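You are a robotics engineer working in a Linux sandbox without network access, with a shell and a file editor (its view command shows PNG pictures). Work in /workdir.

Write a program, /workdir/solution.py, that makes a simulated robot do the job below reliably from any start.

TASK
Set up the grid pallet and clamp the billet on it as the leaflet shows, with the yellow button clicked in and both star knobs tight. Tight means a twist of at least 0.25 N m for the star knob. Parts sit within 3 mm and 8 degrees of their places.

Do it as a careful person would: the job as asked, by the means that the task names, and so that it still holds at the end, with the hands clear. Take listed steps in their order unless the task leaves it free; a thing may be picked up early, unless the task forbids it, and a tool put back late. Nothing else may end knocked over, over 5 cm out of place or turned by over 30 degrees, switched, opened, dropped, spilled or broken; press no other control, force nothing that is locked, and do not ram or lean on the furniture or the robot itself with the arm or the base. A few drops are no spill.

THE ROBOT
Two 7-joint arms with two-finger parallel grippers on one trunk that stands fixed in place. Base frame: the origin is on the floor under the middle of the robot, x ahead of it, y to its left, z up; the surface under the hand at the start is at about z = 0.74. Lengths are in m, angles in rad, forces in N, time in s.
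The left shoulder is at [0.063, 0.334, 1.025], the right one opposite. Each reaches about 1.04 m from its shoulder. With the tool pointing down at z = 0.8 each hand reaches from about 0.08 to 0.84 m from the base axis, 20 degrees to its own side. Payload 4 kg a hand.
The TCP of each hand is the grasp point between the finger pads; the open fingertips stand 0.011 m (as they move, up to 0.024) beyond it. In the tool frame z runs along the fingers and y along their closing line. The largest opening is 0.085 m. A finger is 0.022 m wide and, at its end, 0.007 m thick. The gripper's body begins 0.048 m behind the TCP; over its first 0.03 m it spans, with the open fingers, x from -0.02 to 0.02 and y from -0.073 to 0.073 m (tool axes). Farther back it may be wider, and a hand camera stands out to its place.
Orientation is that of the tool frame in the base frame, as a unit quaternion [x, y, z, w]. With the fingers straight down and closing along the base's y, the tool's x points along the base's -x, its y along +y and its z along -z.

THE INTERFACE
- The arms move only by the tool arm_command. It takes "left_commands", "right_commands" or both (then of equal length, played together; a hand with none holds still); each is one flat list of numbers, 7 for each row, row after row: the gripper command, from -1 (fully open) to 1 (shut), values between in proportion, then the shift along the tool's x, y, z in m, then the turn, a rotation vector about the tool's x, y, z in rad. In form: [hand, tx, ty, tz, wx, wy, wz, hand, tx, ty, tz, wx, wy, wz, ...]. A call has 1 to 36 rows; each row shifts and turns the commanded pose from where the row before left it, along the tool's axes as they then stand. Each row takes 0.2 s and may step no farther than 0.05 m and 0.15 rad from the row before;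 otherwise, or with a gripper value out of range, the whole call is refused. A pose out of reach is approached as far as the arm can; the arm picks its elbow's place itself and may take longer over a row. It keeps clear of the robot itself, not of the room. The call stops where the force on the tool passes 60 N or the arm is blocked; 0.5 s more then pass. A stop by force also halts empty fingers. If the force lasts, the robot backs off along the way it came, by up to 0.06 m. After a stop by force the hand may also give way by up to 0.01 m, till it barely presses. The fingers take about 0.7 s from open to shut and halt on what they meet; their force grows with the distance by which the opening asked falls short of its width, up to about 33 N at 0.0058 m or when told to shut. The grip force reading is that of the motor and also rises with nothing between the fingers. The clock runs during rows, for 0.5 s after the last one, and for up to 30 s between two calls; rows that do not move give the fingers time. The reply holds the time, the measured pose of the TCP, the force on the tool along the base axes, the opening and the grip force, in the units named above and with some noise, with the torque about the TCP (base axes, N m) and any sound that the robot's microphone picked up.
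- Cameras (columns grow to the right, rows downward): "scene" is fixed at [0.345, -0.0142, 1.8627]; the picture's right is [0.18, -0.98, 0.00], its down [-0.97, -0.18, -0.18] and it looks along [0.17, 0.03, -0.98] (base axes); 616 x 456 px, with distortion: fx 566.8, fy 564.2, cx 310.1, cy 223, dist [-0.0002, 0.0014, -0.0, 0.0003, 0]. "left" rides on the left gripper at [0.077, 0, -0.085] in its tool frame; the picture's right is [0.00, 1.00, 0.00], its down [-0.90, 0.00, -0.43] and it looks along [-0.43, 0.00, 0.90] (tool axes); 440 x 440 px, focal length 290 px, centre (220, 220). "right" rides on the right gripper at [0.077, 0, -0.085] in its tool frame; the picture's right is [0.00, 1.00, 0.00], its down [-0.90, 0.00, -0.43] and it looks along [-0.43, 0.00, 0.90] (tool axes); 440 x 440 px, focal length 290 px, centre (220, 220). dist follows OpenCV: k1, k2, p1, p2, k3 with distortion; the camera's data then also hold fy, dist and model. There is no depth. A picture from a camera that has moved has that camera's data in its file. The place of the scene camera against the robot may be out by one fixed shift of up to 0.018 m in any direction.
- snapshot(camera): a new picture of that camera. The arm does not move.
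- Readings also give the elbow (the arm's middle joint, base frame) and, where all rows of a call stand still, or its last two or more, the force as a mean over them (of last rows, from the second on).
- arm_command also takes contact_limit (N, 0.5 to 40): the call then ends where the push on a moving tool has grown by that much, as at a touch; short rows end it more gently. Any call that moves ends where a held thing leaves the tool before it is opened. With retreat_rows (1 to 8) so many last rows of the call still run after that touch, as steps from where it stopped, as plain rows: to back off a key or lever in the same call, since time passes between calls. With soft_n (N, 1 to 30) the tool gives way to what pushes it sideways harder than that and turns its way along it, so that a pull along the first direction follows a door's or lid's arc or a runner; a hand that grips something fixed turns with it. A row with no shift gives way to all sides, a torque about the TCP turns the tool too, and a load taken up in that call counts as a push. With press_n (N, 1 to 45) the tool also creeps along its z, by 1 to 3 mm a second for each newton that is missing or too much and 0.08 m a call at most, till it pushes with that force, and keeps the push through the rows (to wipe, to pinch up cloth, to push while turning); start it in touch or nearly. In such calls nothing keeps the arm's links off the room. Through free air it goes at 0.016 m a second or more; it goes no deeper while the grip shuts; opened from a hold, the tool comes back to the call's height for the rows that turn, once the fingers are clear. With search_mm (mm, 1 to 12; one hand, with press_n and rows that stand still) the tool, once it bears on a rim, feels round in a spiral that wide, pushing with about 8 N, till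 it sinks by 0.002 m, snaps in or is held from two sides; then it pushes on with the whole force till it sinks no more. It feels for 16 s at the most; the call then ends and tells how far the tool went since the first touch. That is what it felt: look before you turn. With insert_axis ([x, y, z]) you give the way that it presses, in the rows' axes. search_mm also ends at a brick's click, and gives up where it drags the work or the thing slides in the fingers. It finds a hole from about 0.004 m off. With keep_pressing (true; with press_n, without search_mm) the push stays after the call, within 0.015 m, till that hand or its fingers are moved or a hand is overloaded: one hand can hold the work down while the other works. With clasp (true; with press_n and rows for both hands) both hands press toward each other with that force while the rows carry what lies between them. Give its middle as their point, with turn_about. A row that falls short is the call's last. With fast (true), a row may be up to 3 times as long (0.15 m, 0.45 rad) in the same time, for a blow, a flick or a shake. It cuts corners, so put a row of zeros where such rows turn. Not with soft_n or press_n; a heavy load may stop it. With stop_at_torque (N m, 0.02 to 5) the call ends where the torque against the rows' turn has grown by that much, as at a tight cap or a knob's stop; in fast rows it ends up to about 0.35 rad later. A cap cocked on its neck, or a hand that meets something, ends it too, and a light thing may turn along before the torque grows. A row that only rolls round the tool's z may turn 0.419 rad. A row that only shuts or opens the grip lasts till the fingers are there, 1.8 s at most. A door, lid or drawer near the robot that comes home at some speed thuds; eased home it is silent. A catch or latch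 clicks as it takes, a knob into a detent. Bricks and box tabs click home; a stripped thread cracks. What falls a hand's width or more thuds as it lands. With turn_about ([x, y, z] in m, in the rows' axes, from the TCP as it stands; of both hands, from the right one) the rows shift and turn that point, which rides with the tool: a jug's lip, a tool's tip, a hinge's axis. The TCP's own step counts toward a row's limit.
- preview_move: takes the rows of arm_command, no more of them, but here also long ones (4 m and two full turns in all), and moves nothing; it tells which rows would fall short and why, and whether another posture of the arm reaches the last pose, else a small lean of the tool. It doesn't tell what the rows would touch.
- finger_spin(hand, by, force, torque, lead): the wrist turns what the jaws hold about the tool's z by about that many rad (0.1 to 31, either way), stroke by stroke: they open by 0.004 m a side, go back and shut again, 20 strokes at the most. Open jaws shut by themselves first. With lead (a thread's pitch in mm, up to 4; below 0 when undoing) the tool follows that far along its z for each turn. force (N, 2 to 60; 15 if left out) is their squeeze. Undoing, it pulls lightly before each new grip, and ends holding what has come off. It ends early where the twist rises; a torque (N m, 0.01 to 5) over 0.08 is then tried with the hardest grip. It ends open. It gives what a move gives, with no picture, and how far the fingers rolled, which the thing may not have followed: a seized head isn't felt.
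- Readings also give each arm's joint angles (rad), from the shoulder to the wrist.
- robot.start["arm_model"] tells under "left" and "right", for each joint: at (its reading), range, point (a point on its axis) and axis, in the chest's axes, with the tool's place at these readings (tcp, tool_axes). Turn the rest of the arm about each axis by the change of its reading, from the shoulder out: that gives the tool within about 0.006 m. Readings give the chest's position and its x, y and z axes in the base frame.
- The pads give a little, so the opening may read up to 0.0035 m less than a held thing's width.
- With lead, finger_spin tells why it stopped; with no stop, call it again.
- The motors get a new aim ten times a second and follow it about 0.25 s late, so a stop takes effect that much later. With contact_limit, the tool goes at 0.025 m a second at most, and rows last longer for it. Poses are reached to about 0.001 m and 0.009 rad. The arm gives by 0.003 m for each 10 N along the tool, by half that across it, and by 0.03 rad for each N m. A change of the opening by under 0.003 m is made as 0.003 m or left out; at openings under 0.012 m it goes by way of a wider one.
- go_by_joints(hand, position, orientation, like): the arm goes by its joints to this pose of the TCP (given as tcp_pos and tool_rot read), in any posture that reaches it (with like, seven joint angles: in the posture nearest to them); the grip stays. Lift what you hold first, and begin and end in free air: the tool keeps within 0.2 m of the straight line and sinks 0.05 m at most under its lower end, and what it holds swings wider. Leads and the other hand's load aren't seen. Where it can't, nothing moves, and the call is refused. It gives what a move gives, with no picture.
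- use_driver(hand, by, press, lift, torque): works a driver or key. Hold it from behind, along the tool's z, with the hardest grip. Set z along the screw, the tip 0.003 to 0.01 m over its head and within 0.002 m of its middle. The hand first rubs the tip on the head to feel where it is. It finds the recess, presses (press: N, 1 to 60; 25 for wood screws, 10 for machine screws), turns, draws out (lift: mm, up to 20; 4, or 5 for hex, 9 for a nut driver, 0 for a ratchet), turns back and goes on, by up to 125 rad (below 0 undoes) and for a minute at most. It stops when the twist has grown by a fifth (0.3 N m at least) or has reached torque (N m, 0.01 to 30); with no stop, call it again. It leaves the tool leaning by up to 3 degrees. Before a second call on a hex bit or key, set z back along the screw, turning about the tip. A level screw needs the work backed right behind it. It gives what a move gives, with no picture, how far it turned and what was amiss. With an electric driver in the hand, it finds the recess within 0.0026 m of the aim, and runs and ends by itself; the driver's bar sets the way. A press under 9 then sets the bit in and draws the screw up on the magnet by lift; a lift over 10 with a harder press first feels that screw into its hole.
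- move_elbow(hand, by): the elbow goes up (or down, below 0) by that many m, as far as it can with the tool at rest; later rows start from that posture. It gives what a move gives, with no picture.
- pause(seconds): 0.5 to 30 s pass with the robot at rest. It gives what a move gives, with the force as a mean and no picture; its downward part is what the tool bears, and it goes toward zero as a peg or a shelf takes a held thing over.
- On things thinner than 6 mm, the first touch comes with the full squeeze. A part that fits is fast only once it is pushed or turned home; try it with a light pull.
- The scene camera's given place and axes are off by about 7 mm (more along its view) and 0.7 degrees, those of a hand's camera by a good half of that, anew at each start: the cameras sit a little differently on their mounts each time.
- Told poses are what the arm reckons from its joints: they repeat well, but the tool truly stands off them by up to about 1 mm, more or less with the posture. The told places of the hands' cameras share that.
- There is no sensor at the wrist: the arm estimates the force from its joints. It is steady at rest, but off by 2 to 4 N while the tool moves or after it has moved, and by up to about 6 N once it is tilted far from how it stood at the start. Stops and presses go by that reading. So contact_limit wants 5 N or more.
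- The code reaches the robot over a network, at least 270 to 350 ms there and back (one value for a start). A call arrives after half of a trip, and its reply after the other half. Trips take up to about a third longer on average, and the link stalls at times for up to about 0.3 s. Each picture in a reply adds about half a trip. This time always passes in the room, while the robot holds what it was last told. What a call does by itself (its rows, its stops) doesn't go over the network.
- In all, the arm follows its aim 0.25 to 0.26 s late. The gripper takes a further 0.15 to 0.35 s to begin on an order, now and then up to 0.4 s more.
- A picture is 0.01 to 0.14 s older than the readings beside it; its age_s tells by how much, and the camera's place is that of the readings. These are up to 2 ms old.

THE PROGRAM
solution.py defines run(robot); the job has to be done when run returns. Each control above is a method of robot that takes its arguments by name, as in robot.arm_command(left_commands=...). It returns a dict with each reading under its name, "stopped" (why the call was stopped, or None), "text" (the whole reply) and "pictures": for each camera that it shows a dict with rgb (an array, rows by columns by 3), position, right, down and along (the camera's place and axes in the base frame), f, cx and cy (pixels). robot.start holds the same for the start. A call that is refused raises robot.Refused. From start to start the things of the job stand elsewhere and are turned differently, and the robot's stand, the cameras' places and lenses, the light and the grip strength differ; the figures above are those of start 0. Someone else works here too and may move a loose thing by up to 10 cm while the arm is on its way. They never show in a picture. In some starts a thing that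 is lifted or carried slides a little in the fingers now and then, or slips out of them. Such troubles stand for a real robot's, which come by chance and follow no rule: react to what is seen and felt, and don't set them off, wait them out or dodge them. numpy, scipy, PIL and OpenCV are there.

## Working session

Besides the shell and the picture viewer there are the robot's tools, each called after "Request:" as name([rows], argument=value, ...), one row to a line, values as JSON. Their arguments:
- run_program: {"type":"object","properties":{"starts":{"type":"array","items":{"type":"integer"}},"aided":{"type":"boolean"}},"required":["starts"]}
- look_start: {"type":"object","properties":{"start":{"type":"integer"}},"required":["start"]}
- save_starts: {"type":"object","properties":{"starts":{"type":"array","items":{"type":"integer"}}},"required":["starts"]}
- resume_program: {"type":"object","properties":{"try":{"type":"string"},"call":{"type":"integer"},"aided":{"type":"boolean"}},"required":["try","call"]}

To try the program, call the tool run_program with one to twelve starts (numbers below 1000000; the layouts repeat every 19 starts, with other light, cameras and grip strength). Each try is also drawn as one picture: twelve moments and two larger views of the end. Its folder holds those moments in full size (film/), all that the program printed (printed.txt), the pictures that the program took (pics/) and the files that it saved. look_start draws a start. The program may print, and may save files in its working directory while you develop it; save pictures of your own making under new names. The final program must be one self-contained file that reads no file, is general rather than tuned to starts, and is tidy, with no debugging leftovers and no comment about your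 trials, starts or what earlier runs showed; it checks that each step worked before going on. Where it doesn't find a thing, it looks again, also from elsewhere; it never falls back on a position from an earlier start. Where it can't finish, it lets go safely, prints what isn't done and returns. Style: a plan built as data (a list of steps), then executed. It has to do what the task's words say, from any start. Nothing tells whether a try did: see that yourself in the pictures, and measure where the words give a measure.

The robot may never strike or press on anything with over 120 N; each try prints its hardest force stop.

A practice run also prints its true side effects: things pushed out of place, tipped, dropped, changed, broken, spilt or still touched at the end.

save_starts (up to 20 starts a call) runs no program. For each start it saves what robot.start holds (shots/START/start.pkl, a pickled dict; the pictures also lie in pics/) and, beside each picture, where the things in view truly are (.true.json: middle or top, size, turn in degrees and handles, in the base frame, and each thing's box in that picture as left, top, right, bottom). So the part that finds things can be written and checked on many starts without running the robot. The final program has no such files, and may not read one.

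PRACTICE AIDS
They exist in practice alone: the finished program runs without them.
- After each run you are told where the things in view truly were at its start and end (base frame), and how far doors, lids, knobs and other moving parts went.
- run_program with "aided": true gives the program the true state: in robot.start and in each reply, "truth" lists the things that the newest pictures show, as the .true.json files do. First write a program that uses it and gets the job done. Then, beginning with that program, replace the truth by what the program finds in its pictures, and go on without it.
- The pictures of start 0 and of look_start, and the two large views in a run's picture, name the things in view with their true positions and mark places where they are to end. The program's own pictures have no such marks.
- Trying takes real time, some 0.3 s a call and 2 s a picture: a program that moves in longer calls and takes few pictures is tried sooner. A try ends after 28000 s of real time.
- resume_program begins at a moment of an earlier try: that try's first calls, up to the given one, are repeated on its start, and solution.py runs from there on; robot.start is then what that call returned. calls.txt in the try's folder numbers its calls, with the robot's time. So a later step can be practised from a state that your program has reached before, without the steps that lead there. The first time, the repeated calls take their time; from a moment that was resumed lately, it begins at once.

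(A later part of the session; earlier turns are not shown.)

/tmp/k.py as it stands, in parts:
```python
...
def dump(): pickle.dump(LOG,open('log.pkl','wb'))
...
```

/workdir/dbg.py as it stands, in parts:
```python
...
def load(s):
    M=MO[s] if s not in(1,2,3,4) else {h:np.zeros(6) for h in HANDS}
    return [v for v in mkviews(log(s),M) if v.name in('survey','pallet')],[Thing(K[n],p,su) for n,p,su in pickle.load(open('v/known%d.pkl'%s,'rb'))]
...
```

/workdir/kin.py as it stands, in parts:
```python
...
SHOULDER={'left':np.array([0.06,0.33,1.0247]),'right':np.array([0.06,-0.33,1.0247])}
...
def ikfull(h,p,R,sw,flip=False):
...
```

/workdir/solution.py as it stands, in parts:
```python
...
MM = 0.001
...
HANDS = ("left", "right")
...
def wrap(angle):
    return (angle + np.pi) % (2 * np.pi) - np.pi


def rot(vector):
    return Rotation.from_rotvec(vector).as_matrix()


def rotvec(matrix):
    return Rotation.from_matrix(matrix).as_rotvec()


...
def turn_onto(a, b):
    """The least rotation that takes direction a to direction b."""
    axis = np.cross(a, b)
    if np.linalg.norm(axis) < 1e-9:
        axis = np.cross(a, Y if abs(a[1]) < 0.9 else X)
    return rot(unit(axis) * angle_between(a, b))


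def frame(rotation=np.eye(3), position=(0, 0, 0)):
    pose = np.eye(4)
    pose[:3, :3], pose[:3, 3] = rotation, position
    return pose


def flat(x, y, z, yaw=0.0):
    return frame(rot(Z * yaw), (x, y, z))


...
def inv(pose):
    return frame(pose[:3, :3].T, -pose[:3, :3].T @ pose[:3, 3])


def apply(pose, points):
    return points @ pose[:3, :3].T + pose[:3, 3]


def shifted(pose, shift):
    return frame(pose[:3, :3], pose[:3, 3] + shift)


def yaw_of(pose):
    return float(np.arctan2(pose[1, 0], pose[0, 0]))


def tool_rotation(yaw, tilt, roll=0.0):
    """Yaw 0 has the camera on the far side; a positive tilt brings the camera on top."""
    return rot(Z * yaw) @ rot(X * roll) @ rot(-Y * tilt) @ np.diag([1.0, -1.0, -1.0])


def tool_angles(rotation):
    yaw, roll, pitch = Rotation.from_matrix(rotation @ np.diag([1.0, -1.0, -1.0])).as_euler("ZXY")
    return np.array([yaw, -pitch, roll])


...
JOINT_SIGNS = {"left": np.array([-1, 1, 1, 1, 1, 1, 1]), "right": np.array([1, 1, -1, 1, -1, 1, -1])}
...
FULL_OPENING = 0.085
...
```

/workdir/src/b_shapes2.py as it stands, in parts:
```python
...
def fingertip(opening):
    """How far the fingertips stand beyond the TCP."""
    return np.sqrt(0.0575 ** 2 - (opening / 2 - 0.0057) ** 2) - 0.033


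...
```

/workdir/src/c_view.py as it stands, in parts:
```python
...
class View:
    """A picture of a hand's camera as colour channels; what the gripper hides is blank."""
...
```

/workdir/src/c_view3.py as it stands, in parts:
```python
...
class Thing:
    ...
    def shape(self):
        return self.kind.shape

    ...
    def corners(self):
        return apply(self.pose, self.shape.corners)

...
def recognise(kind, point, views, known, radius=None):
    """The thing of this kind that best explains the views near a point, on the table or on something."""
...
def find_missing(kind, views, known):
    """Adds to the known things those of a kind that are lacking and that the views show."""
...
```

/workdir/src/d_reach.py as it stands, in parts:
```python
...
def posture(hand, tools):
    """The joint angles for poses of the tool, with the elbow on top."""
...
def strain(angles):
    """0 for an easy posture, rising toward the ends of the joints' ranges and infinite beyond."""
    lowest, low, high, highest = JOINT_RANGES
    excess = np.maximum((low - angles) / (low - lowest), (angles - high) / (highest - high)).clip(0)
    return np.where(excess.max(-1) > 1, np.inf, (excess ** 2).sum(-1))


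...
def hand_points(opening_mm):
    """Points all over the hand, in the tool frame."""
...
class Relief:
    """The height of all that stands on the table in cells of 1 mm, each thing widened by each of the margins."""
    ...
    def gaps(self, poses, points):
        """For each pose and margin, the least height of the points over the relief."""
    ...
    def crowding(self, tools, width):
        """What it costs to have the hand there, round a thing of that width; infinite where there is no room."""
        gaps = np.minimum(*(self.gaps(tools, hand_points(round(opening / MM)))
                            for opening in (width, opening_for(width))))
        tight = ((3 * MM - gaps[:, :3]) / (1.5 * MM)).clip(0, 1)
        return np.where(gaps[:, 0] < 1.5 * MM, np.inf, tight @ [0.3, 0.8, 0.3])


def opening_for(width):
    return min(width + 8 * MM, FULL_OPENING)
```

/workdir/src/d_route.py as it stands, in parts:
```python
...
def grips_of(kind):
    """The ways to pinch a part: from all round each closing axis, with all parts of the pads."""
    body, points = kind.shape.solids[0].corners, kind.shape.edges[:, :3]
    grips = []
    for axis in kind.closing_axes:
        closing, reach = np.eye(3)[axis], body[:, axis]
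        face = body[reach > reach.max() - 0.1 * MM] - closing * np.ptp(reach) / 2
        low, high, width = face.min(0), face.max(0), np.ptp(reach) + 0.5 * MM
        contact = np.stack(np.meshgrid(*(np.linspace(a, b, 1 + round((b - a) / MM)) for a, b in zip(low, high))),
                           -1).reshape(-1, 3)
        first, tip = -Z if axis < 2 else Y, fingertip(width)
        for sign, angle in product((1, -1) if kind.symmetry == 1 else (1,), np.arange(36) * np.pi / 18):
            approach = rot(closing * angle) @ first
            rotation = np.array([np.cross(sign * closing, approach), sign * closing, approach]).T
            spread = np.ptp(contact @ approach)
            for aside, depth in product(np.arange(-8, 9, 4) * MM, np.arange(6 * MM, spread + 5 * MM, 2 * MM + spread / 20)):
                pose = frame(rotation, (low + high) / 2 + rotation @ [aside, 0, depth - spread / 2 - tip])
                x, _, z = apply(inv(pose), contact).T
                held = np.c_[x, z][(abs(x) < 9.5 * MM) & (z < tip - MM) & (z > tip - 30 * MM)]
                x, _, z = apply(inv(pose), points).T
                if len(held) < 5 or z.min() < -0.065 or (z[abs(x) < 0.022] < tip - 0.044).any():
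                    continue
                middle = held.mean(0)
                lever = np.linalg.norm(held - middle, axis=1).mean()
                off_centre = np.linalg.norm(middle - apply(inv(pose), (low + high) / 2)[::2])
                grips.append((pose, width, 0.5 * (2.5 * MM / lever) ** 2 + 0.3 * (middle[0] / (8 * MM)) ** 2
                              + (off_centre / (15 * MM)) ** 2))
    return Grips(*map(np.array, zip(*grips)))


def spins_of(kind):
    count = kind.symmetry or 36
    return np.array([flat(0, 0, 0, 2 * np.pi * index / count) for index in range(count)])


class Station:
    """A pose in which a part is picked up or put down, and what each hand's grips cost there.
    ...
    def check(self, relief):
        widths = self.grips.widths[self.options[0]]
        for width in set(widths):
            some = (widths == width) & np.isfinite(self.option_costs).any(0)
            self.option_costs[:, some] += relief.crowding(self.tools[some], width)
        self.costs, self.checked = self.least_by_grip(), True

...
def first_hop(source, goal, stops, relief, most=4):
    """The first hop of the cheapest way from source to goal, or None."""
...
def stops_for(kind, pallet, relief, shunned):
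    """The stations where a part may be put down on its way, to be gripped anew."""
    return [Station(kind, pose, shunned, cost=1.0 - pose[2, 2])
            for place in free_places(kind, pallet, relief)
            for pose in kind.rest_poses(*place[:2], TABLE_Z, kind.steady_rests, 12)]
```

```bash
cd /workdir; df -h . | tail -1; du -sh runs; cat > src/e_arm.py <<'E'


# ---------------------------------------------------------------- the arms

MAX_ROWS = 36
PARK = {"left": frame(tool_rotation(0.4, 0.1), (0.42, 0.56, 1.04)),
        "right": frame(tool_rotation(-0.4, 0.1), (0.42, -0.56, 1.04))}


class Mishap(Exception):
    """Something didn't go as planned; the job can go on after a fresh look."""


def raised(pose, height):
    return shifted(pose, Z * height)


def is_near(a, b, distance, angle):
    return np.linalg.norm(a[:3, 3] - b[:3, 3]) < distance and np.linalg.norm(rotvec(a[:3, :3].T @ b[:3, :3])) < angle


def aimed(point, yaw, tilt, distance):
    """The tool's pose that has the point in the middle of its camera's picture."""
    tool = frame(tool_rotation(yaw, tilt), point)
    return shifted(tool, -tool[:3, :3] @ apply(CAMERA, Z * distance))


def paths_between(start, end):
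    """Ways from one pose to another: the yaw goes round either way, and the hand may straighten in between."""
    a, b = (np.r_[pose[:3, 3], tool_angles(pose[:3, :3])] for pose in (start, end))
    turn = wrap(b[3] - a[3])
    for b[3], straighten, draw_in in product(a[3] + np.array([turn, turn - 2 * np.pi * np.sign(turn)]), (0, 1), (0, 0.1, 0.2)):
        count = int(max(np.linalg.norm(b[:3] - a[:3]) / 0.02, np.linalg.norm(b[3:] - a[3:]) / 0.07)
                    + 6 * straighten + 60 * draw_in) // 2 * 2 + 2
        share = np.linspace(0, 1, count + 1)[:, None]
        points = a + (b - a) * share
        bulge = np.sin(np.pi * share)
        points[:, 4:] *= 1 - straighten * bulge
        points[:, :1] -= draw_in * bulge
        yield np.array([frame(tool_rotation(*point[3:]), point[:3]) for point in points])


class Arm:
    def __init__(self, robot, hand):
        self.robot, self.hand, self.reply = robot, hand, robot.start
        self.grip, self.mount = -1.0, np.zeros(6)
        self.load, self.held = None, None       # the thing in the fingers, and its pose in the tool frame

    def reading(self, name):
        return np.array(self.reply[f"{self.hand}_{name}"])

    @property
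    def pose(self):
        return frame(Rotation.from_quat(self.reading("tool_rot")).as_matrix(), self.reading("tcp_pos"))

    @property
    def joints(self):
        return self.reading("joint angles") * JOINT_SIGNS[self.hand]

    def follow(self, poses, step=0.045, **options):
        """Moves through the poses in straight lines; tells why it stopped short, if it did."""
        rows, here = [], self.pose
        for pose in poses:
            move, here = inv(here) @ pose, pose
            shift, turn = move[:3, 3], rotvec(move[:3, :3])
            count = int(max(np.linalg.norm(shift) / step, np.linalg.norm(turn) / 0.145)) + 1
            rows += [[self.grip, *rot(-turn * row / count) @ shift / count, *turn / count] for row in range(count)]
        for first in range(0, len(rows), MAX_ROWS):
            commands = np.round(rows[first:first + MAX_ROWS], 7).ravel().tolist()
            self.reply = self.robot.arm_command(**{f"{self.hand}_commands": commands}, **options)
            log_move(self, poses[-1], len(commands) // 7, options)  #DEV
            if self.reply["stopped"]:
                return self.reply["stopped"]
        return None

    def settle(self, goal, tolerance=0.3 * MM):
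        """Takes up what the joints' friction leaves between the tool and its goal."""
        for _ in range(4):
            if is_near(self.pose, goal, 5 * tolerance, 0.007) and np.linalg.norm((self.pose - goal)[:2, 3]) < tolerance:
                break
            self.follow([goal])

    def set_opening(self, opening, wait=True):
        self.grip = float(np.clip(1 - 2 * opening / FULL_OPENING, -1, 1))
        if wait:
            self.follow([self.pose])

    def look(self):
        picture = self.robot.snapshot(camera=self.hand)["pictures"][self.hand]
        view = View(picture, self.mount, float(self.reading("width")))
        log_view(self, view)  #DEV
        return view

    def straighten(self):
        """Brings the elbow back on top, from where it drifts as the arm moves."""
        if abs(self.joints[2]) > 0.45:
            self.reply = self.robot.move_elbow(hand=self.hand, by=0.3)
            log("elbow", self.joints)  #DEV

    def travel(self, goal, relief):
        """Goes up, across and down, as low as the relief allows and within the arm's reach."""
        self.straighten()
        openings = {round(float(self.reading("width")) / MM), round((1 - self.grip) / 2 * FULL_OPENING / MM)}
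        points = np.concatenate([hand_points(opening)[::3] for opening in openings])
        if self.load:
            points = np.r_[points, apply(self.held, self.load.shape.edges[:, :3])]
        best, least = None, np.inf
        for path in paths_between(self.pose, goal):
            if len(path) / 20 >= least:
                continue
            lacking = 0.018 - relief.gaps(path, points)[:, -1]
            level = np.where(lacking > 0, path[:, 2, 3] + lacking, 0).max()
            lifts = (level - path[:, 2, 3]).clip(0)
            path[:, 2, 3] += lifts
            angles = np.unwrap(posture(self.hand, path), axis=0)
            angles[:, 6] += 2 * np.pi * np.round((self.joints[6] - angles[0, 6]) / (2 * np.pi))
            strains = np.minimum(strain(angles), 20)
            cost = len(path) / 20 + 10 * lifts.min() + 3 * lifts.mean() + strains.mean() + strains[len(path) // 4:].max() / 2
            if cost < least:
                best, least = (path, lifts), cost
        path, lifts = best
        log("travel", len(path), least, lifts.max())  #DEV
        poses = [path[0]] * 2 * int(lifts[0] > 0.003) + list(path[2::2]) + [path[-1], goal] * int(lifts[-1] > 0)
        stopped = self.follow(poses, step=0.049)
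        if stopped or not is_near(self.pose, goal, 0.01, 0.06):
            raise Mishap(f"the {self.hand} hand didn't get there: {stopped or 'out of reach'}")
E
cat > src/f_job.py <<'E'


# ---------------------------------------------------------------- the plan

class Step(NamedTuple):
    kind: Kind
    place: str
    seat: np.ndarray        # the part's pose on the pallet
    way: list               # its last stretch, as offsets from the seat in the pallet's axes (mm)
    finish: str = ""        # what makes it fast


def step_at(kind, name, height=0.0, yaw=0.0, way=((0, 0, PEG + 2.5),), finish=""):
    return Step(kind, name, flat(*GRID[name] * MM, height * MM, yaw), np.array(way), finish)


PLAN = [
    *(step_at(PAD, name) for name in ("C3", "E3", "C2", "E2")),
    *(step_at(PIN, name) for name in ("B2", "C4", "E4")),
    *(step_at(POST, name) for name in ("A3", "G3")),
    step_at(BUTTON, "G5", finish="click"),
    Step(BILLET, "the pads", flat(0, -7.5 * MM, 12 * MM), np.array([(2, -2.5, 61), (2, -2.5, 1.5), (-0.5, 0.7, 1.5)])),
    Step(JAW, "C1 and E1", flat(0, -60 * MM, 0), np.array([(0, -2.5, 38), (0, -2.5, PEG + 2.5), (0, 0, PEG + 2.5)])),
    *(step_at(STRAP, name, 36, yaw, [(0, 0, 36.5)]) for name, yaw in zip(STUDS, (0, np.pi))),
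    *(step_at(WASHER, name, 50, way=[(0, 0, 22.5)]) for name in STUDS),
    *(step_at(KNOB, name, 70, way=[(0, 0, 2.5)], finish="tighten") for name in STUDS),
]


# ---------------------------------------------------------------- doing it

SURVEY = {"right": (-0.08, -0.3, -0.52), "left": (0.42, 0.22, 0.02)}
ON_TABLE = np.diag([0.005, 0.005, 0.002, 0.005, 0.005, 0.1])
IN_HAND = np.diag([0.0015, 0.001, 0.003, 0.01, 0.05, 0.01])


class Job:
    def __init__(self, robot):
        self.robot = robot
        self.arms = {hand: Arm(robot, hand) for hand in HANDS}
        self.things, self.shunned = [], []

    @property
    def pallet(self):
        return self.things[0]

    def besides(self, thing):
        return [other for other in self.things if other is not thing]

    def travel(self, arm, goal):
        arm.travel(goal, Relief(self.besides(arm.load)))

    def take_arm(self, hand):
        """The arm of that hand, with the other one out of its way."""
        for arm in self.arms.values():
            if arm.hand != hand and not is_near(arm.pose, PARK[arm.hand], 0.03, 0.2):
                self.travel(arm, PARK[arm.hand])
        return self.arms[hand]

    # ---- looking

    def look_at(self, arm, point, yaw, tilt, distance=0.2):
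        """A view of a point from the free and easy pose that is most like the one asked for."""
        options = np.array(list(product(np.arange(-12, 12) * np.pi / 12, np.arange(-2, 5) * 0.2, (0, 0.05, 0.12))))
        tools = np.array([aimed(point, yaw + turn, tilt + lean, distance + back) for turn, lean, back in options])
        costs = strain(posture(arm.hand, tools)) + abs(options) @ [1, 2, 6]
        relief = Relief(self.besides(arm.load))
        for index in np.argsort(costs)[:np.isfinite(costs).sum()]:
            if relief.gaps(tools[[index]], hand_points(85))[0, -1] > 0.02:
                arm.travel(tools[index], relief)
                return arm.look()
        raise Mishap(f"the {arm.hand} hand can't look at {point.round(2)}")

    def survey(self, yaw=0.0, height=1.16):
        """Views of the whole table."""
        views = []
        for hand, ys in SURVEY.items():
            arm = self.arms[hand]
            arm.set_opening(FULL_OPENING, wait=False)
            for x, y, tilt in [(0.5, y, 0.3) for y in ys] + [(0.7, y, 0.42) for y in ys[::-1]]:
                self.travel(arm, aimed(np.array([x, y, height]), yaw, tilt, 0))
                views.append(arm.look())
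            self.travel(arm, PARK[hand])
        return views

    def take_stock(self):
        """Finds the pallet, calibrates both cameras on it, and finds everything else."""
        views = self.survey()
        for some in (views[:6], views[6:], views):
            found = []
            find_missing(PALLET, some, found)
            self.things = sorted(self.things + found, key=lambda thing: -thing.support)[:1]
        log_things(self.things)  #DEV
        find_missing(LEAFLET, views, self.things)
        for hand in HANDS:
            arm, top = self.take_arm(hand), self.pallet.pose[:3, 3]
            ahead = np.arctan2(*(top - SHOULDER[hand])[1::-1])
            near = [self.look_at(arm, top, ahead + turn, tilt, 0.27) for turn, tilt in ((1.4, 0.3), (0, 0.7), (0, 0.1), (-1.4, 0.3))]
            own = near + [view for view in views if view.mount is arm.mount]
            match = fit(PALLET.shape, self.pallet.pose, own, ON_TABLE * 3, (14, 10, 8, 6, 4, 3, 2, 1.5, 1.5), mount=arm.mount)
            self.pallet.pose = match.pose
            log("calibrated", hand, arm.mount * 1000, match.support, match.pose[:3, 3])  #DEV
            views += near
        del self.things[1:]
        for kind in KINDS:
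            find_missing(kind, views, self.things)
        log_things(self.things)  #DEV

    def refit_pallet(self, views):
        match = fit(PALLET.shape, self.pallet.pose, views, ON_TABLE, (10, 7, 5, 3, 2, 1.5), self.things[1:])
        log_fit("pallet", PALLET, self.pallet.pose, match, views)  #DEV
        move = match.pose @ inv(self.pallet.pose)
        for thing in self.things:
            if thing.placed or thing is self.pallet:
                thing.pose = move @ thing.pose

    def refit_load(self, arm, view):
        """Measures where the held part sits in the fingers."""
        pose = view.tool @ arm.held
        freedom = IN_HAND @ np.kron(np.eye(2), view.tool[:3, :3].T)
        match = max((fit(arm.load.shape, raised(pose, -slide), [view], freedom, (6, 4, 3, 2, 1.5)) for slide in (0, 0.004, 0.008)),
                    key=lambda match: match.evidence)
        log_fit("held", arm.load.kind, pose, match, [view], view.tool)  #DEV
        arm.load.pose, arm.held = match.pose, inv(view.tool) @ match.pose

    # ---- moving parts

    def plan(self, step):
        """The loose part that is easiest to bring to the step's place, and its first hop."""
        kind, grips = step.kind, grips_of(step.kind)
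        usable = kind is not KNOB or (grips.poses[:, 2, 2] < -0.999) & (abs(grips.poses[:, 0, 3]) < MM)
        relief = Relief(self.things)
        goal = Station(kind, self.pallet.pose @ step.seat, self.shunned, usable=usable)
        loose = [thing for thing in self.things if thing.kind is kind and not thing.placed]
        sources = [Station(kind, thing.pose, self.shunned) for thing in loose]
        for thing, source in zip(loose, sources):
            source.check(Relief(self.besides(thing)))
        stops = stops_for(kind, self.pallet, relief, self.shunned)
        plans = [(thing, hop) for thing, source in zip(loose, sources) if (hop := first_hop(source, goal, stops, relief))]
        if not plans:
            raise Mishap(f"no way to bring a {kind.name} there")
        return min(plans, key=lambda plan: plan[1].cost)

    def pick_up(self, arm, thing, hop):
        tool = hop.source @ hop.grip
        yaw, tilt, _ = tool_angles(tool[:3, :3])
        arm.set_opening(opening_for(hop.width), wait=False)
        views = [self.look_at(arm, thing.centre, yaw, 0.05 if tilt > 0.25 else 0.45, 0.17 + thing.shape.radius)]
        fingers = apply(tool, hand_points(round(hop.width / MM)))
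        rise = thing.corners[:, 2].max() - fingers[:, 2].min() + 0.02
        self.travel(arm, raised(tool, rise))
        views.append(arm.look())
        seen = recognise(thing.kind, thing.centre, views, self.besides(thing), 0.008)
        match = fit(thing.shape, seen.pose, views, FREE * [1, 1, 1, 0.1, 0.1, 1], others=self.besides(thing))
        log_fit("pick", thing.kind, thing.pose, match, views)  #DEV
        if match.support < 0.4:
            self.things.remove(thing)
            raise Mishap(f"the {thing.kind.name} isn't where it was")
        thing.pose = like_pose(thing.kind, match.pose, hop.source)
        if not is_near(thing.pose @ hop.grip, tool, 0.008, 0.2):
            raise Mishap(f"the {thing.kind.name} lies otherwise than it seemed")
        tool = thing.pose @ hop.grip
        arm.follow([raised(tool, rise - 0.012)])
        arm.settle(raised(tool, rise - 0.016), 0.3 * MM if hop.width > 0.08 else 0.6 * MM)
        if arm.follow([tool], step=0.004, contact_limit=7) and arm.pose[2, 3] > tool[2, 3] + 2 * MM:
            arm.follow([raised(arm.pose, rise)])
            self.shunned.append(tool)
            raise Mishap(f"the fingers met something beside the {thing.kind.name}")
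        arm.settle(tool, 1 * MM)
        arm.set_opening(0)
        arm.load, arm.held = thing, inv(arm.pose) @ thing.pose
        if abs(arm.reading("width") - hop.width + MM) > 4 * MM:
            arm.load = None
            arm.set_opening(opening_for(hop.width))
            arm.follow([raised(arm.pose, rise)])
            raise Mishap(f"the grip on the {thing.kind.name} failed")
        centre = apply(arm.held, thing.shape.centre) - apply(inv(hop.grip), thing.shape.centre)
        arm.held = shifted(arm.held, -Y * centre[1])
        arm.follow([raised(arm.pose, 0.02)], step=0.01)

    def put_down(self, arm, hop, step):
        thing = arm.load
        seat = inv(self.pallet.pose) @ hop.target
        way = step.way if hop.last else np.array([(0, 0, 4)])

        def tool_at(offset):
            target = self.pallet.pose @ shifted(seat, np.multiply(offset, MM)) if hop.last else raised(hop.target, offset[2] * MM)
            return target @ inv(arm.held)

        self.travel(arm, tool_at(way[0] + [0, 0, 6]))
        for _ in range(3):
            view = arm.look()
            self.refit_load(arm, view)
            if hop.last:
                self.refit_pallet([view])
            arm.follow([tool_at(way[0])])
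            for offset in way:
                if len(way) > 1:
                    arm.follow([tool_at(offset)], step=0.005, contact_limit=8)
            arm.settle(tool_at(way[-1]))
            arm.follow([tool_at(way[-1] * [1, 1, 0] - [0, 0, 1])], step=0.002, contact_limit=6)
            if arm.pose[2, 3] > tool_at([0, 0, 4])[2, 3] and hop.last:
                arm.follow([arm.pose] * 3, press_n=8, search_mm=4, insert_axis=(-arm.pose[2, :3]).tolist())
            log("seated at", (arm.pose - tool_at([0, 0, 0]))[:3, 3] * 1000)  #DEV
            if arm.pose[2, 3] < tool_at([0, 0, 4])[2, 3]:
                break
            arm.follow([raised(arm.pose, 0.01), tool_at(way[0] + [0, 0, 6])])
        thing.pose = arm.pose @ arm.held
        if hop.last and step.finish == "tighten":
            self.tighten(arm)
        arm.set_opening(opening_for(hop.width))
        arm.load = None
        fingers = apply(arm.pose, hand_points(round(hop.width / MM)))
        arm.follow([raised(arm.pose, thing.corners[:, 2].max() - fingers[:, 2].min() + 0.025)], step=0.015)
        view = arm.look()
        if hop.last:
            self.refit_pallet([view])
        expected = self.pallet.pose @ seat if hop.last else hop.target
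        match = fit(thing.shape, expected, [view], FREE * [1, 1, 1, 0.1, 0.1, 1], (8, 6, 4, 3, 2, 1.5), self.besides(thing))
        log_fit("placed", thing.kind, expected, match, [view])  #DEV
        thing.pose, thing.placed = expected, hop.last

    def tighten(self, arm):
        for _ in range(4):
            arm.reply = self.robot.finger_spin(hand=arm.hand, by=31, force=20, torque=0.4, lead=1.25)
            log("spin", arm.reply["text"])  #DEV
            if arm.reply["stopped"]:
                break

    def click(self, thing):
        top = apply(thing.pose, Z * 0.015)
        options = [(hand, frame(tool_rotation(yaw, tilt), top)) for hand in HANDS
                   for yaw in np.arange(24) * np.pi / 12 for tilt in (0, 0.25, 0.5, 0.75)]
        options = [(hand, shifted(tool, -tool[:3, :3] @ [-0.009 * (tool[2, 0] > 0.1), 0, fingertip(0)])) for hand, tool in options]
        relief = Relief(self.besides(thing))
        hand, tool = min(options, key=lambda option: strain(posture(*option)) + 3 * option[1][2, 0] + relief.crowding([option[1]], 0)[0])
        arm = self.take_arm(hand)
        arm.set_opening(0, wait=False)
        self.travel(arm, raised(tool, 0.02))
        arm.follow([raised(tool, -0.003)], step=0.003, contact_limit=6)
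        arm.follow([arm.pose] * 8, press_n=35, insert_axis=(-arm.pose[2, :3]).tolist())
        log("click", (arm.pose - tool)[:3, 3] * 1000, arm.reply["text"])  #DEV
        arm.follow([raised(tool, 0.03)], step=0.015)

    def carry_out(self, step):
        for _ in range(8):
            try:
                thing, hop = self.plan(step)
                log_hop(step, thing, hop)  #DEV
                arm = self.take_arm(hop.hand)
                self.pick_up(arm, thing, hop)
                self.put_down(arm, hop, step)
                if thing.placed:
                    if step.finish == "click":
                        self.click(thing)
                    return True
            except Mishap as mishap:
                print(f"{step.kind.name} to {step.place}: {mishap}")
                log("MISHAP", mishap)  #DEV
                if any(arm.load for arm in self.arms.values()):
                    return False
        return False


def like_pose(kind, pose, like):
    """Of the poses in which a part looks the same as in this one, the one most like another."""
    if kind.symmetry == 0:
        return frame(turn_onto(like[:3, 2], pose[:3, 2]) @ like[:3, :3], pose[:3, 3])
    return max(pose @ spins_of(kind), key=lambda other: np.sum(other[:3, :3] * like[:3, :3]))


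def run(robot):
    job = Job(robot)
    first = dev_begin(job)  #DEV
    if not job.things:  #DEV
        job.take_stock()
    for index, step in enumerate(PLAN):
        if not dev_step(job, index, first): continue  #DEV
        if not job.carry_out(step):
            break
    for hand, arm in job.arms.items():
        job.travel(arm, PARK[hand])
    dev_end(job)  #DEV
E
cat > devhooks.py <<'E'

# ---- development hooks
import pickle, time, os, sys
np.set_printoptions(precision=3, suppress=True, linewidth=220)
LOGF = open('log.txt', 'w') if DEV_RUN else sys.stdout
VIEWS, FITS = [], []
def fmt(a):
    if isinstance(a, (float, np.floating)): return '%.3f' % a
    return str(a)
def log(*a):
    LOGF.write(' '.join(map(fmt, a)) + '\n'); LOGF.flush()
NCALL = [0]
def log_move(arm, goal, n, options):
    e = arm.pose
    o = {k: v for k, v in options.items() if k != 'insert_axis'}
    txt = arm.reply['text'].split('\n')
    extra = [l for l in txt if not l.startswith(('left_', 'right_', 'time_s', 'chest'))]
    log('   c%d t%.0f' % (NCALL[0], arm.reply['time_s']), arm.hand[0], 'n%d' % n, o or '', 'err', np.round((e - goal)[:3, 3] * 1000, 1), np.round(rotvec(e[:3, :3] @ goal[:3, :3].T) * 1000).astype(int), 'F', arm.reading('force').round(0), 'w%.1f' % (arm.reading('width') * 1000), 'q', arm.joints.round(1), ' | '.join(extra)[:300])
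def log_view(arm, view):
    view.index = len(VIEWS); VIEWS.append(dict(hand=arm.hand, opening=float(arm.reading('width')), mount=arm.mount, call=NCALL[0]))
def log_things(things):
    for t in things: log('  ', t.kind.name, t.centre, 'tilt %.0f yaw %.0f s%.2f' % (np.degrees(np.arccos(t.pose[2, 2].clip(-1, 1))), np.degrees(yaw_of(t.pose)), t.support))
def log_fit(label, kind, prior, match, views, axes=np.eye(4)):
    c = kind.shape.centre
    d = (apply(match.pose, c) - apply(prior, c)) @ axes[:3, :3]
    r = rotvec(match.pose[:3, :3] @ prior[:3, :3].T) @ axes[:3, :3]
    log(' fit#%d' % len(FITS), label, kind.name, 's%.2f' % match.support, 'd', (d * 1000).round(1), 'r', np.degrees(r).round(1))
    FITS.append(dict(label=label, kind=kind.name, prior=prior, pose=match.pose, views=[v.index for v in views], things=pack(JOB[0].things)))
    pickle.dump((VIEWS, FITS), open('fits.pkl', 'wb'))
def log_hop(step, thing, hop):
    log('HOP c%d' % NCALL[0], step.kind.name, step.place, hop.hand, 'last' if hop.last else 'stop', 'cost %.1f' % hop.cost, 'from', thing.centre, np.degrees(tool_angles((hop.source @ hop.grip)[:3, :3])).round(), 'to', hop.target[:3, 3], np.degrees(tool_angles((hop.target @ hop.grip)[:3, :3])).round(), 'w%.0f' % (hop.width * 1000))
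def pack(things): return [(t.kind.name, t.pose, t.support, t.placed) for t in things]
def unpack(things): return [Thing({k.name: k for k in KINDS}[n], *r) for n, *r in things]
JOB = []
class Counting:
    def __init__(s, robot): s._r = robot
    def __getattr__(s, name):
        a = getattr(s._r, name)
        if not callable(a) or name == 'Refused': return a
        def f(*args, **kw):
            NCALL[0] += 1
            return a(*args, **kw)
        return f
def dev_begin(job):
    JOB.append(job); job.robot = Counting(job.robot)
    for arm in job.arms.values(): arm.robot = job.robot
    JOB.append(time.time())
    if RESUME:
        st = pickle.loads(RESUME); job.things = unpack(st['things']); NCALL[0] = st['call']
        for h, arm in job.arms.items(): arm.mount[:] = st['mounts'][h]; arm.grip = st['grips'][h]
        job.robot.pause(seconds=0.5)
        for arm in job.arms.values(): arm.reply = job.robot.pause(seconds=0.5)
        return st['index']
    return 0
def dev_step(job, index, first):
    if index < first or index >= LAST: return False
    log('STEP', index, 'call', NCALL[0], 'real %.0f' % (time.time() - JOB[1]))
    pickle.dump(dict(things=pack(job.things), call=NCALL[0], index=index, mounts={h: a.mount for h, a in job.arms.items()}, grips={h: a.grip for h, a in job.arms.items()}), open('state%02d.pkl' % index, 'wb'))
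    return True
def dev_end(job):
    log('END real %.0f' % (time.time() - JOB[1]))
    pickle.dump(dict(things=pack(job.things), mounts={h: a.mount for h, a in job.arms.items()}), open('state99.pkl', 'wb'))
    pickle.dump((VIEWS, FITS), open('fits.pkl', 'wb'))
E
cat > build.py <<'E'
"""build.py [final] [last=N] [resume=run/stateNN.pkl]"""
import glob,sys,pickle,re
a=dict(x.split('=') if '=' in x else (x,1) for x in sys.argv[1:])
src=''.join(open(f).read() for f in sorted(glob.glob('/workdir/src/*.py')))
if 'final' in a:
    out=[];ded=False
    for l in src.split('\n'):
        if l.endswith('#DEV'): ded=l.strip().startswith('if not job.things'); continue
        out.append(l[4:] if ded else l); ded=False
    src=re.sub(r'\n{4,}','\n\n\n','\n'.join(out))
else:
    res=open(a['resume'],'rb').read() if 'resume' in a else None
    if res: print('call',pickle.loads(res)['call'])
    src+='\nDEV_RUN=True\nLAST=%s\nRESUME=%r\n'%(a.get('last',99),res)+open('/workdir/devhooks.py').read()
open('/workdir/solution.py','w').write(src); compile(src,'s','exec')
E
cat > off.py <<'E'
import sys,glob
for f in sorted(glob.glob('/workdir/src/*.py')): exec(compile(open(f).read(),f,'exec'))
DEV_RUN=False; LAST=99; RESUME=None
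exec(open('/workdir/devhooks.py').read())
K={k.name:k for k in KINDS}
E
cat > pl.py <<'E'
from off import *
import off
class R: start={}
def sim(s,things):
    job=Job.__new__(Job); job.things=things; job.shunned=[]
    out=[]; T=time.time()
    for step in PLAN:
        o=step.kind.name.split()[-1]+step.place[:2]+':'
        for i in range(5):
            try: thing,hop=job.plan(step)
            except Mishap as m: o+='FAIL'; break
            if VERB: log_hop(step,thing,hop)
            if i==0: o+='%.0f'%hop.cost
            o+=hop.hand[0]+'%.0f/%.0f'%tuple(np.degrees(tool_angles((p@hop.grip)[:3,:3])[1]) for p in (hop.source,hop.target))
            thing.pose=hop.target
            if hop.last: thing.placed=True; break
        out.append(o)
    print(s,'%.0fs'%(time.time()-T),' '.join(out),flush=True)
VERB='v' in sys.argv
for s in [a for a in sys.argv[1:] if a!='v']:
    if s.isdigit(): things=[Thing(K[n],p,su) for n,p,su in pickle.load(open('v/known%s.pkl'%s,'rb'))]
    else: things=unpack(pickle.load(open(s,'rb'))['things'])
    sim(s,things)
E
export OMP_NUM_THREADS=1 OPENBLAS_NUM_THREADS=1
python3 - <<'E'
from off import *
import kin
for k in KINDS[4:]:
    t=time.time(); g=grips_of(k); print(k.name,len(g.widths),set(g.widths.round(4)),g.costs.min().round(2),round(time.time()-t,1))
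T=frame(tool_rotation(0.7,0.3,0.1),(0.5,-0.1,0.8))
print(posture('right',T)*JOINT_SIGNS['right'],kin.ikfull('right',T[:3,3],T[:3,:3],0.0))
E
timeout 500 python3 pl.py 17 v
```

```text
/dev/vda        252G  2.0G   80G   3% /
535M	runs
billet 2100 {np.float64(0.0585), np.float64(0.024)} 0.04 0.5
side jaw 5730 {np.float64(0.0839), np.float64(0.0279)} 0.04 0.7
star knob 1140 {np.float64(0.0348)} 0.09 0.1
stop pin 1007 {np.float64(0.0162)} 0.05 0.1
button 614 {np.float64(0.0202)} 0.24 0.0
rest pad 554 {np.float64(0.0174)} 0.31 0.0
strap clamp 7464 {np.float64(0.0765), np.float64(0.0245), np.float64(0.014)} 0.04 0.8
heel post 1054 {np.float64(0.0184)} 0.05 0.1
washer 416 {np.float64(0.0222)} 0.55 0.0
[ 0.365  0.642 -0.     1.949 -0.579  0.349  0.847] [ 0.365  0.641 -0.     1.949 -0.578  0.35   0.846]
HOP c0 rest pad C3 right last cost 3.9 from [0.395 0.081 0.751] [160.   0.  -0.] to [ 0.662 -0.117  0.764] [74.  0. -0.] w17
HOP c0 rest pad E3 right last cost 4.1 from [0.517 0.198 0.75 ] [50. -0. -0.] to [ 0.679 -0.06   0.764] [54.  0. -0.] w17
HOP c0 rest pad C2 right last cost 5.8 from [0.761 0.07  0.75 ] [29. 20.  0.] to [ 0.691 -0.126  0.764] [24. 20. -0.] w17
HOP c0 rest pad E2 left last cost 5.2 from [0.762 0.311 0.751] [19. 10. -0.] to [ 0.708 -0.068  0.764] [-46.  10.   0.] w17
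HOP c0 stop pin B2 right last cost 3.6 from [ 0.586 -0.438  0.76 ] [-49.  10.   0.] to [ 0.683 -0.155  0.764] [114.  10.  -0.] w16
HOP c0 stop pin C4 right last cost 3.2 from [ 0.735 -0.261  0.759] [-100.    0.    0.] to [ 0.633 -0.109  0.764] [-26.   0.   0.] w16
HOP c0 stop pin E4 right last cost 3.2 from [ 0.748 -0.379  0.759] [29. 10. -0.] to [ 0.65  -0.051  0.764] [-16.  10.   0.] w16
HOP c0 heel post A3 right last cost 3.9 from [0.557 0.336 0.763] [60. 30. -0.] to [ 0.645 -0.175  0.764] [64. 30. -0.] w18
HOP c0 heel post G3 left last cost 3.8 from [0.754 0.224 0.763] [39. 10. -0.] to [ 0.696 -0.002  0.764] [-76.  10.   0.] w18
HOP c0 button G5 left stop cost 9.7 from [ 0.445 -0.246  0.749] [157. -30.  -0.] to [ 0.532 -0.016  0.751] [-130.   60.    0.] w20
HOP c0 button G5 left last cost 3.8 from [ 0.532 -0.016  0.753] [-130.   -0.    0.] to [0.638 0.015 0.763] [-16.   0.   0.] w20
HOP c0 billet the pads right last cost 3.2 from [ 0.497 -0.136  0.75 ] [71.  0.  0.] to [ 0.678 -0.091  0.776] [74.  0. -0.] w58
HOP c0 strap clamp B3 right last cost 3.2 from [0.475 0.071 0.745] [143.  -0.   0.] to [ 0.654 -0.146  0.8  ] [74.  0. -0.] w24
HOP c0 strap clamp F3 right last cost 3.8 from [0.494 0.301 0.746] [106.  20.  -0.] to [ 0.687 -0.031  0.8  ] [74. 20. -0.] w24
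HOP c0 washer B3 left stop cost 10.9 from [0.628 0.354 0.744] [-10.  -0.   0.] to [ 0.516 -0.016  0.74 ] [-150.   -0.    0.] w22
HOP c0 washer B3 right last cost 5.2 from [ 0.516 -0.016  0.744] [-60.  -0.   0.] to [ 0.654 -0.146  0.814] [-16.   0.   0.] w22
HOP c0 star knob B3 right last cost 3.4 from [ 0.401 -0.191  0.749] [112.   0.   0.] to [ 0.653 -0.146  0.834] [14.  0. -0.] w35
HOP c0 star knob F3 right last cost 4.3 from [ 0.419 -0.308  0.75 ] [-9. -0.  0.] to [ 0.687 -0.031  0.834] [14.  0. -0.] w35
17 198s padC3:4r0/0 padE3:4r-0/0 padC2:6r20/20 padE2:5l10/10 pinB2:4r10/10 pinC4:3r0/0 pinE4:3r10/10 postA3:4r30/30 postG3:4l10/10 buttonG5:10l-30/60l-0/0 billetth:3r0/0 jawC1:FAIL clampB3:3r-0/0 clampF3:4r20/20 washerB3:11l-0/-0r-0/0 washerF3:FAIL knobB3:3r0/0 knobF3:4r-0/0
```

```bash
cd /workdir; export OMP_NUM_THREADS=1 OPENBLAS_NUM_THREADS=1
cat > t8.py <<'E'
from off import *
for s in [0,5,6,7,8,9,10,11,12,13,14,15,16,17,18]:
    things=[Thing(K[n],p,su) for n,p,su in pickle.load(open('v/known%s.pkl'%s,'rb'))]
    pal=things[0]; jaw=[t for t in things if t.kind is JAW][0]
    things=[t for t in things if t.kind in (PALLET,LEAFLET,BIG_RACK,SMALL_RACK,KNOB,STRAP,WASHER)]+[Thing(st.kind,pal.pose@st.seat,1,True) for st in PLAN[:11]]
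    rel=Relief(things); G=grips_of(JAW); N=len(G.widths)
    o=''
    for pose in (jaw.pose,pal.pose@PLAN[11].seat):
        S=Station(JAW,pose,[]); S.check(rel)
        for h in (0,1):
            ok=np.isfinite(S.option_costs[h]); 
            for w in (0.08,0.02):
              k=ok&(abs(G.widths[S.options[0]]-w)<0.01)
              d={}
              for t in S.tools[k]:
                a=np.degrees(tool_angles(t[:3,:3])); side=int(np.sign((t[:3,1]@pose[:3,0]) if w>0.05 else 1)); d.setdefault(side,[]).append(round(a[1]))
              if d: o+=' %s%s'%('LR'[h],'e' if w>.05 else 'z')+''.join('%+d[%d,%d]'%(s_,min(v),max(v)) for s_,v in d.items())
        o+=' ||'
    print(s,round(np.degrees(np.arccos(jaw.pose[2,2]))),o)
E
python3 t8.py
```

```text
0 78  Le+1[-28,12]-1[-32,28] Re+1[-48,32]-1[-42,38] || Le+1[-30,20]-1[-20,-10] Re+1[-30,60]-1[-50,30] ||
5 0  Le+1[30,40]-1[-40,-30] Re+1[-50,0] || Le+1[-30,20]-1[-20,30] Re+1[-30,10]-1[-30,30] ||
6 78  Re+1[-38,22]-1[-52,28] || Le+1[-30,50]-1[-60,30] Re+1[-30,30]-1[-60,30] ||
7 78  Le+1[-28,42]-1[-52,48] Re+1[-28,32]-1[-32,48] || Le+1[-30,40]-1[-40,30] Re+1[-30,40]-1[-50,30] ||
8 78  Le+1[-48,52]-1[-42,48] Re+1[-48,32]-1[-32,58] || Le+1[-30,40]-1[-40,30] Re+1[-30,50]-1[-60,30] ||
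9 78  Re+1[-18,52]-1[-42,8] || Le+1[0,60]-1[-60,0] Re+1[-30,30]-1[-30,0] ||
10 34  Le+1[-4,36]-1[-36,4] Re+1[-44,36]-1[-46,34] || Le+1[-30,50]-1[-60,30] Re+1[-30,30]-1[-40,30] ||
11 78  Le+1[-38,42]-1[-42,58] Re+1[-38,22]-1[-32,28] || Le+1[-30,40]-1[-40,30] Re+1[-30,40]-1[-60,30] ||
12 78  Re+1[-38,2]-1[-2,-2] || Le+1[-10,60]-1[-60,10] Re+1[-30,30]-1[-30,0] ||
13 78  Le+1[42,52]-1[-52,-42] Re+1[-48,2] || Le+1[-20,40]-1[-40,20] Re+1[-30,40]-1[-40,30] ||
14 78  Le+1[-38,12]-1[-12,38] Re+1[-18,22]-1[-52,18] || Le+1[-10,60]-1[-60,10] Re+1[-30,10] ||
15 78  Re+1[2,52]-1[-42,-2] || Le+1[10,60]-1[-60,-10] Re+1[-20,20]-1[-20,-20] ||
16 78  Le+1[42,52]-1[-42,-42] Re+1[-48,22]-1[-42,28] || Le+1[-20,60]-1[-60,20] Re+1[-30,30]-1[-30,10] ||
17 78  Re+1[-48,52]-1[-42,28] || Le+1[-30,-20]-1[20,30] Re+1[-30,0]-1[0,30] ||
18 78  Re+1[-18,2]-1[-42,18] || Le+1[-20,50]-1[-50,20] Re+1[-20,40]-1[-40,20] ||
```

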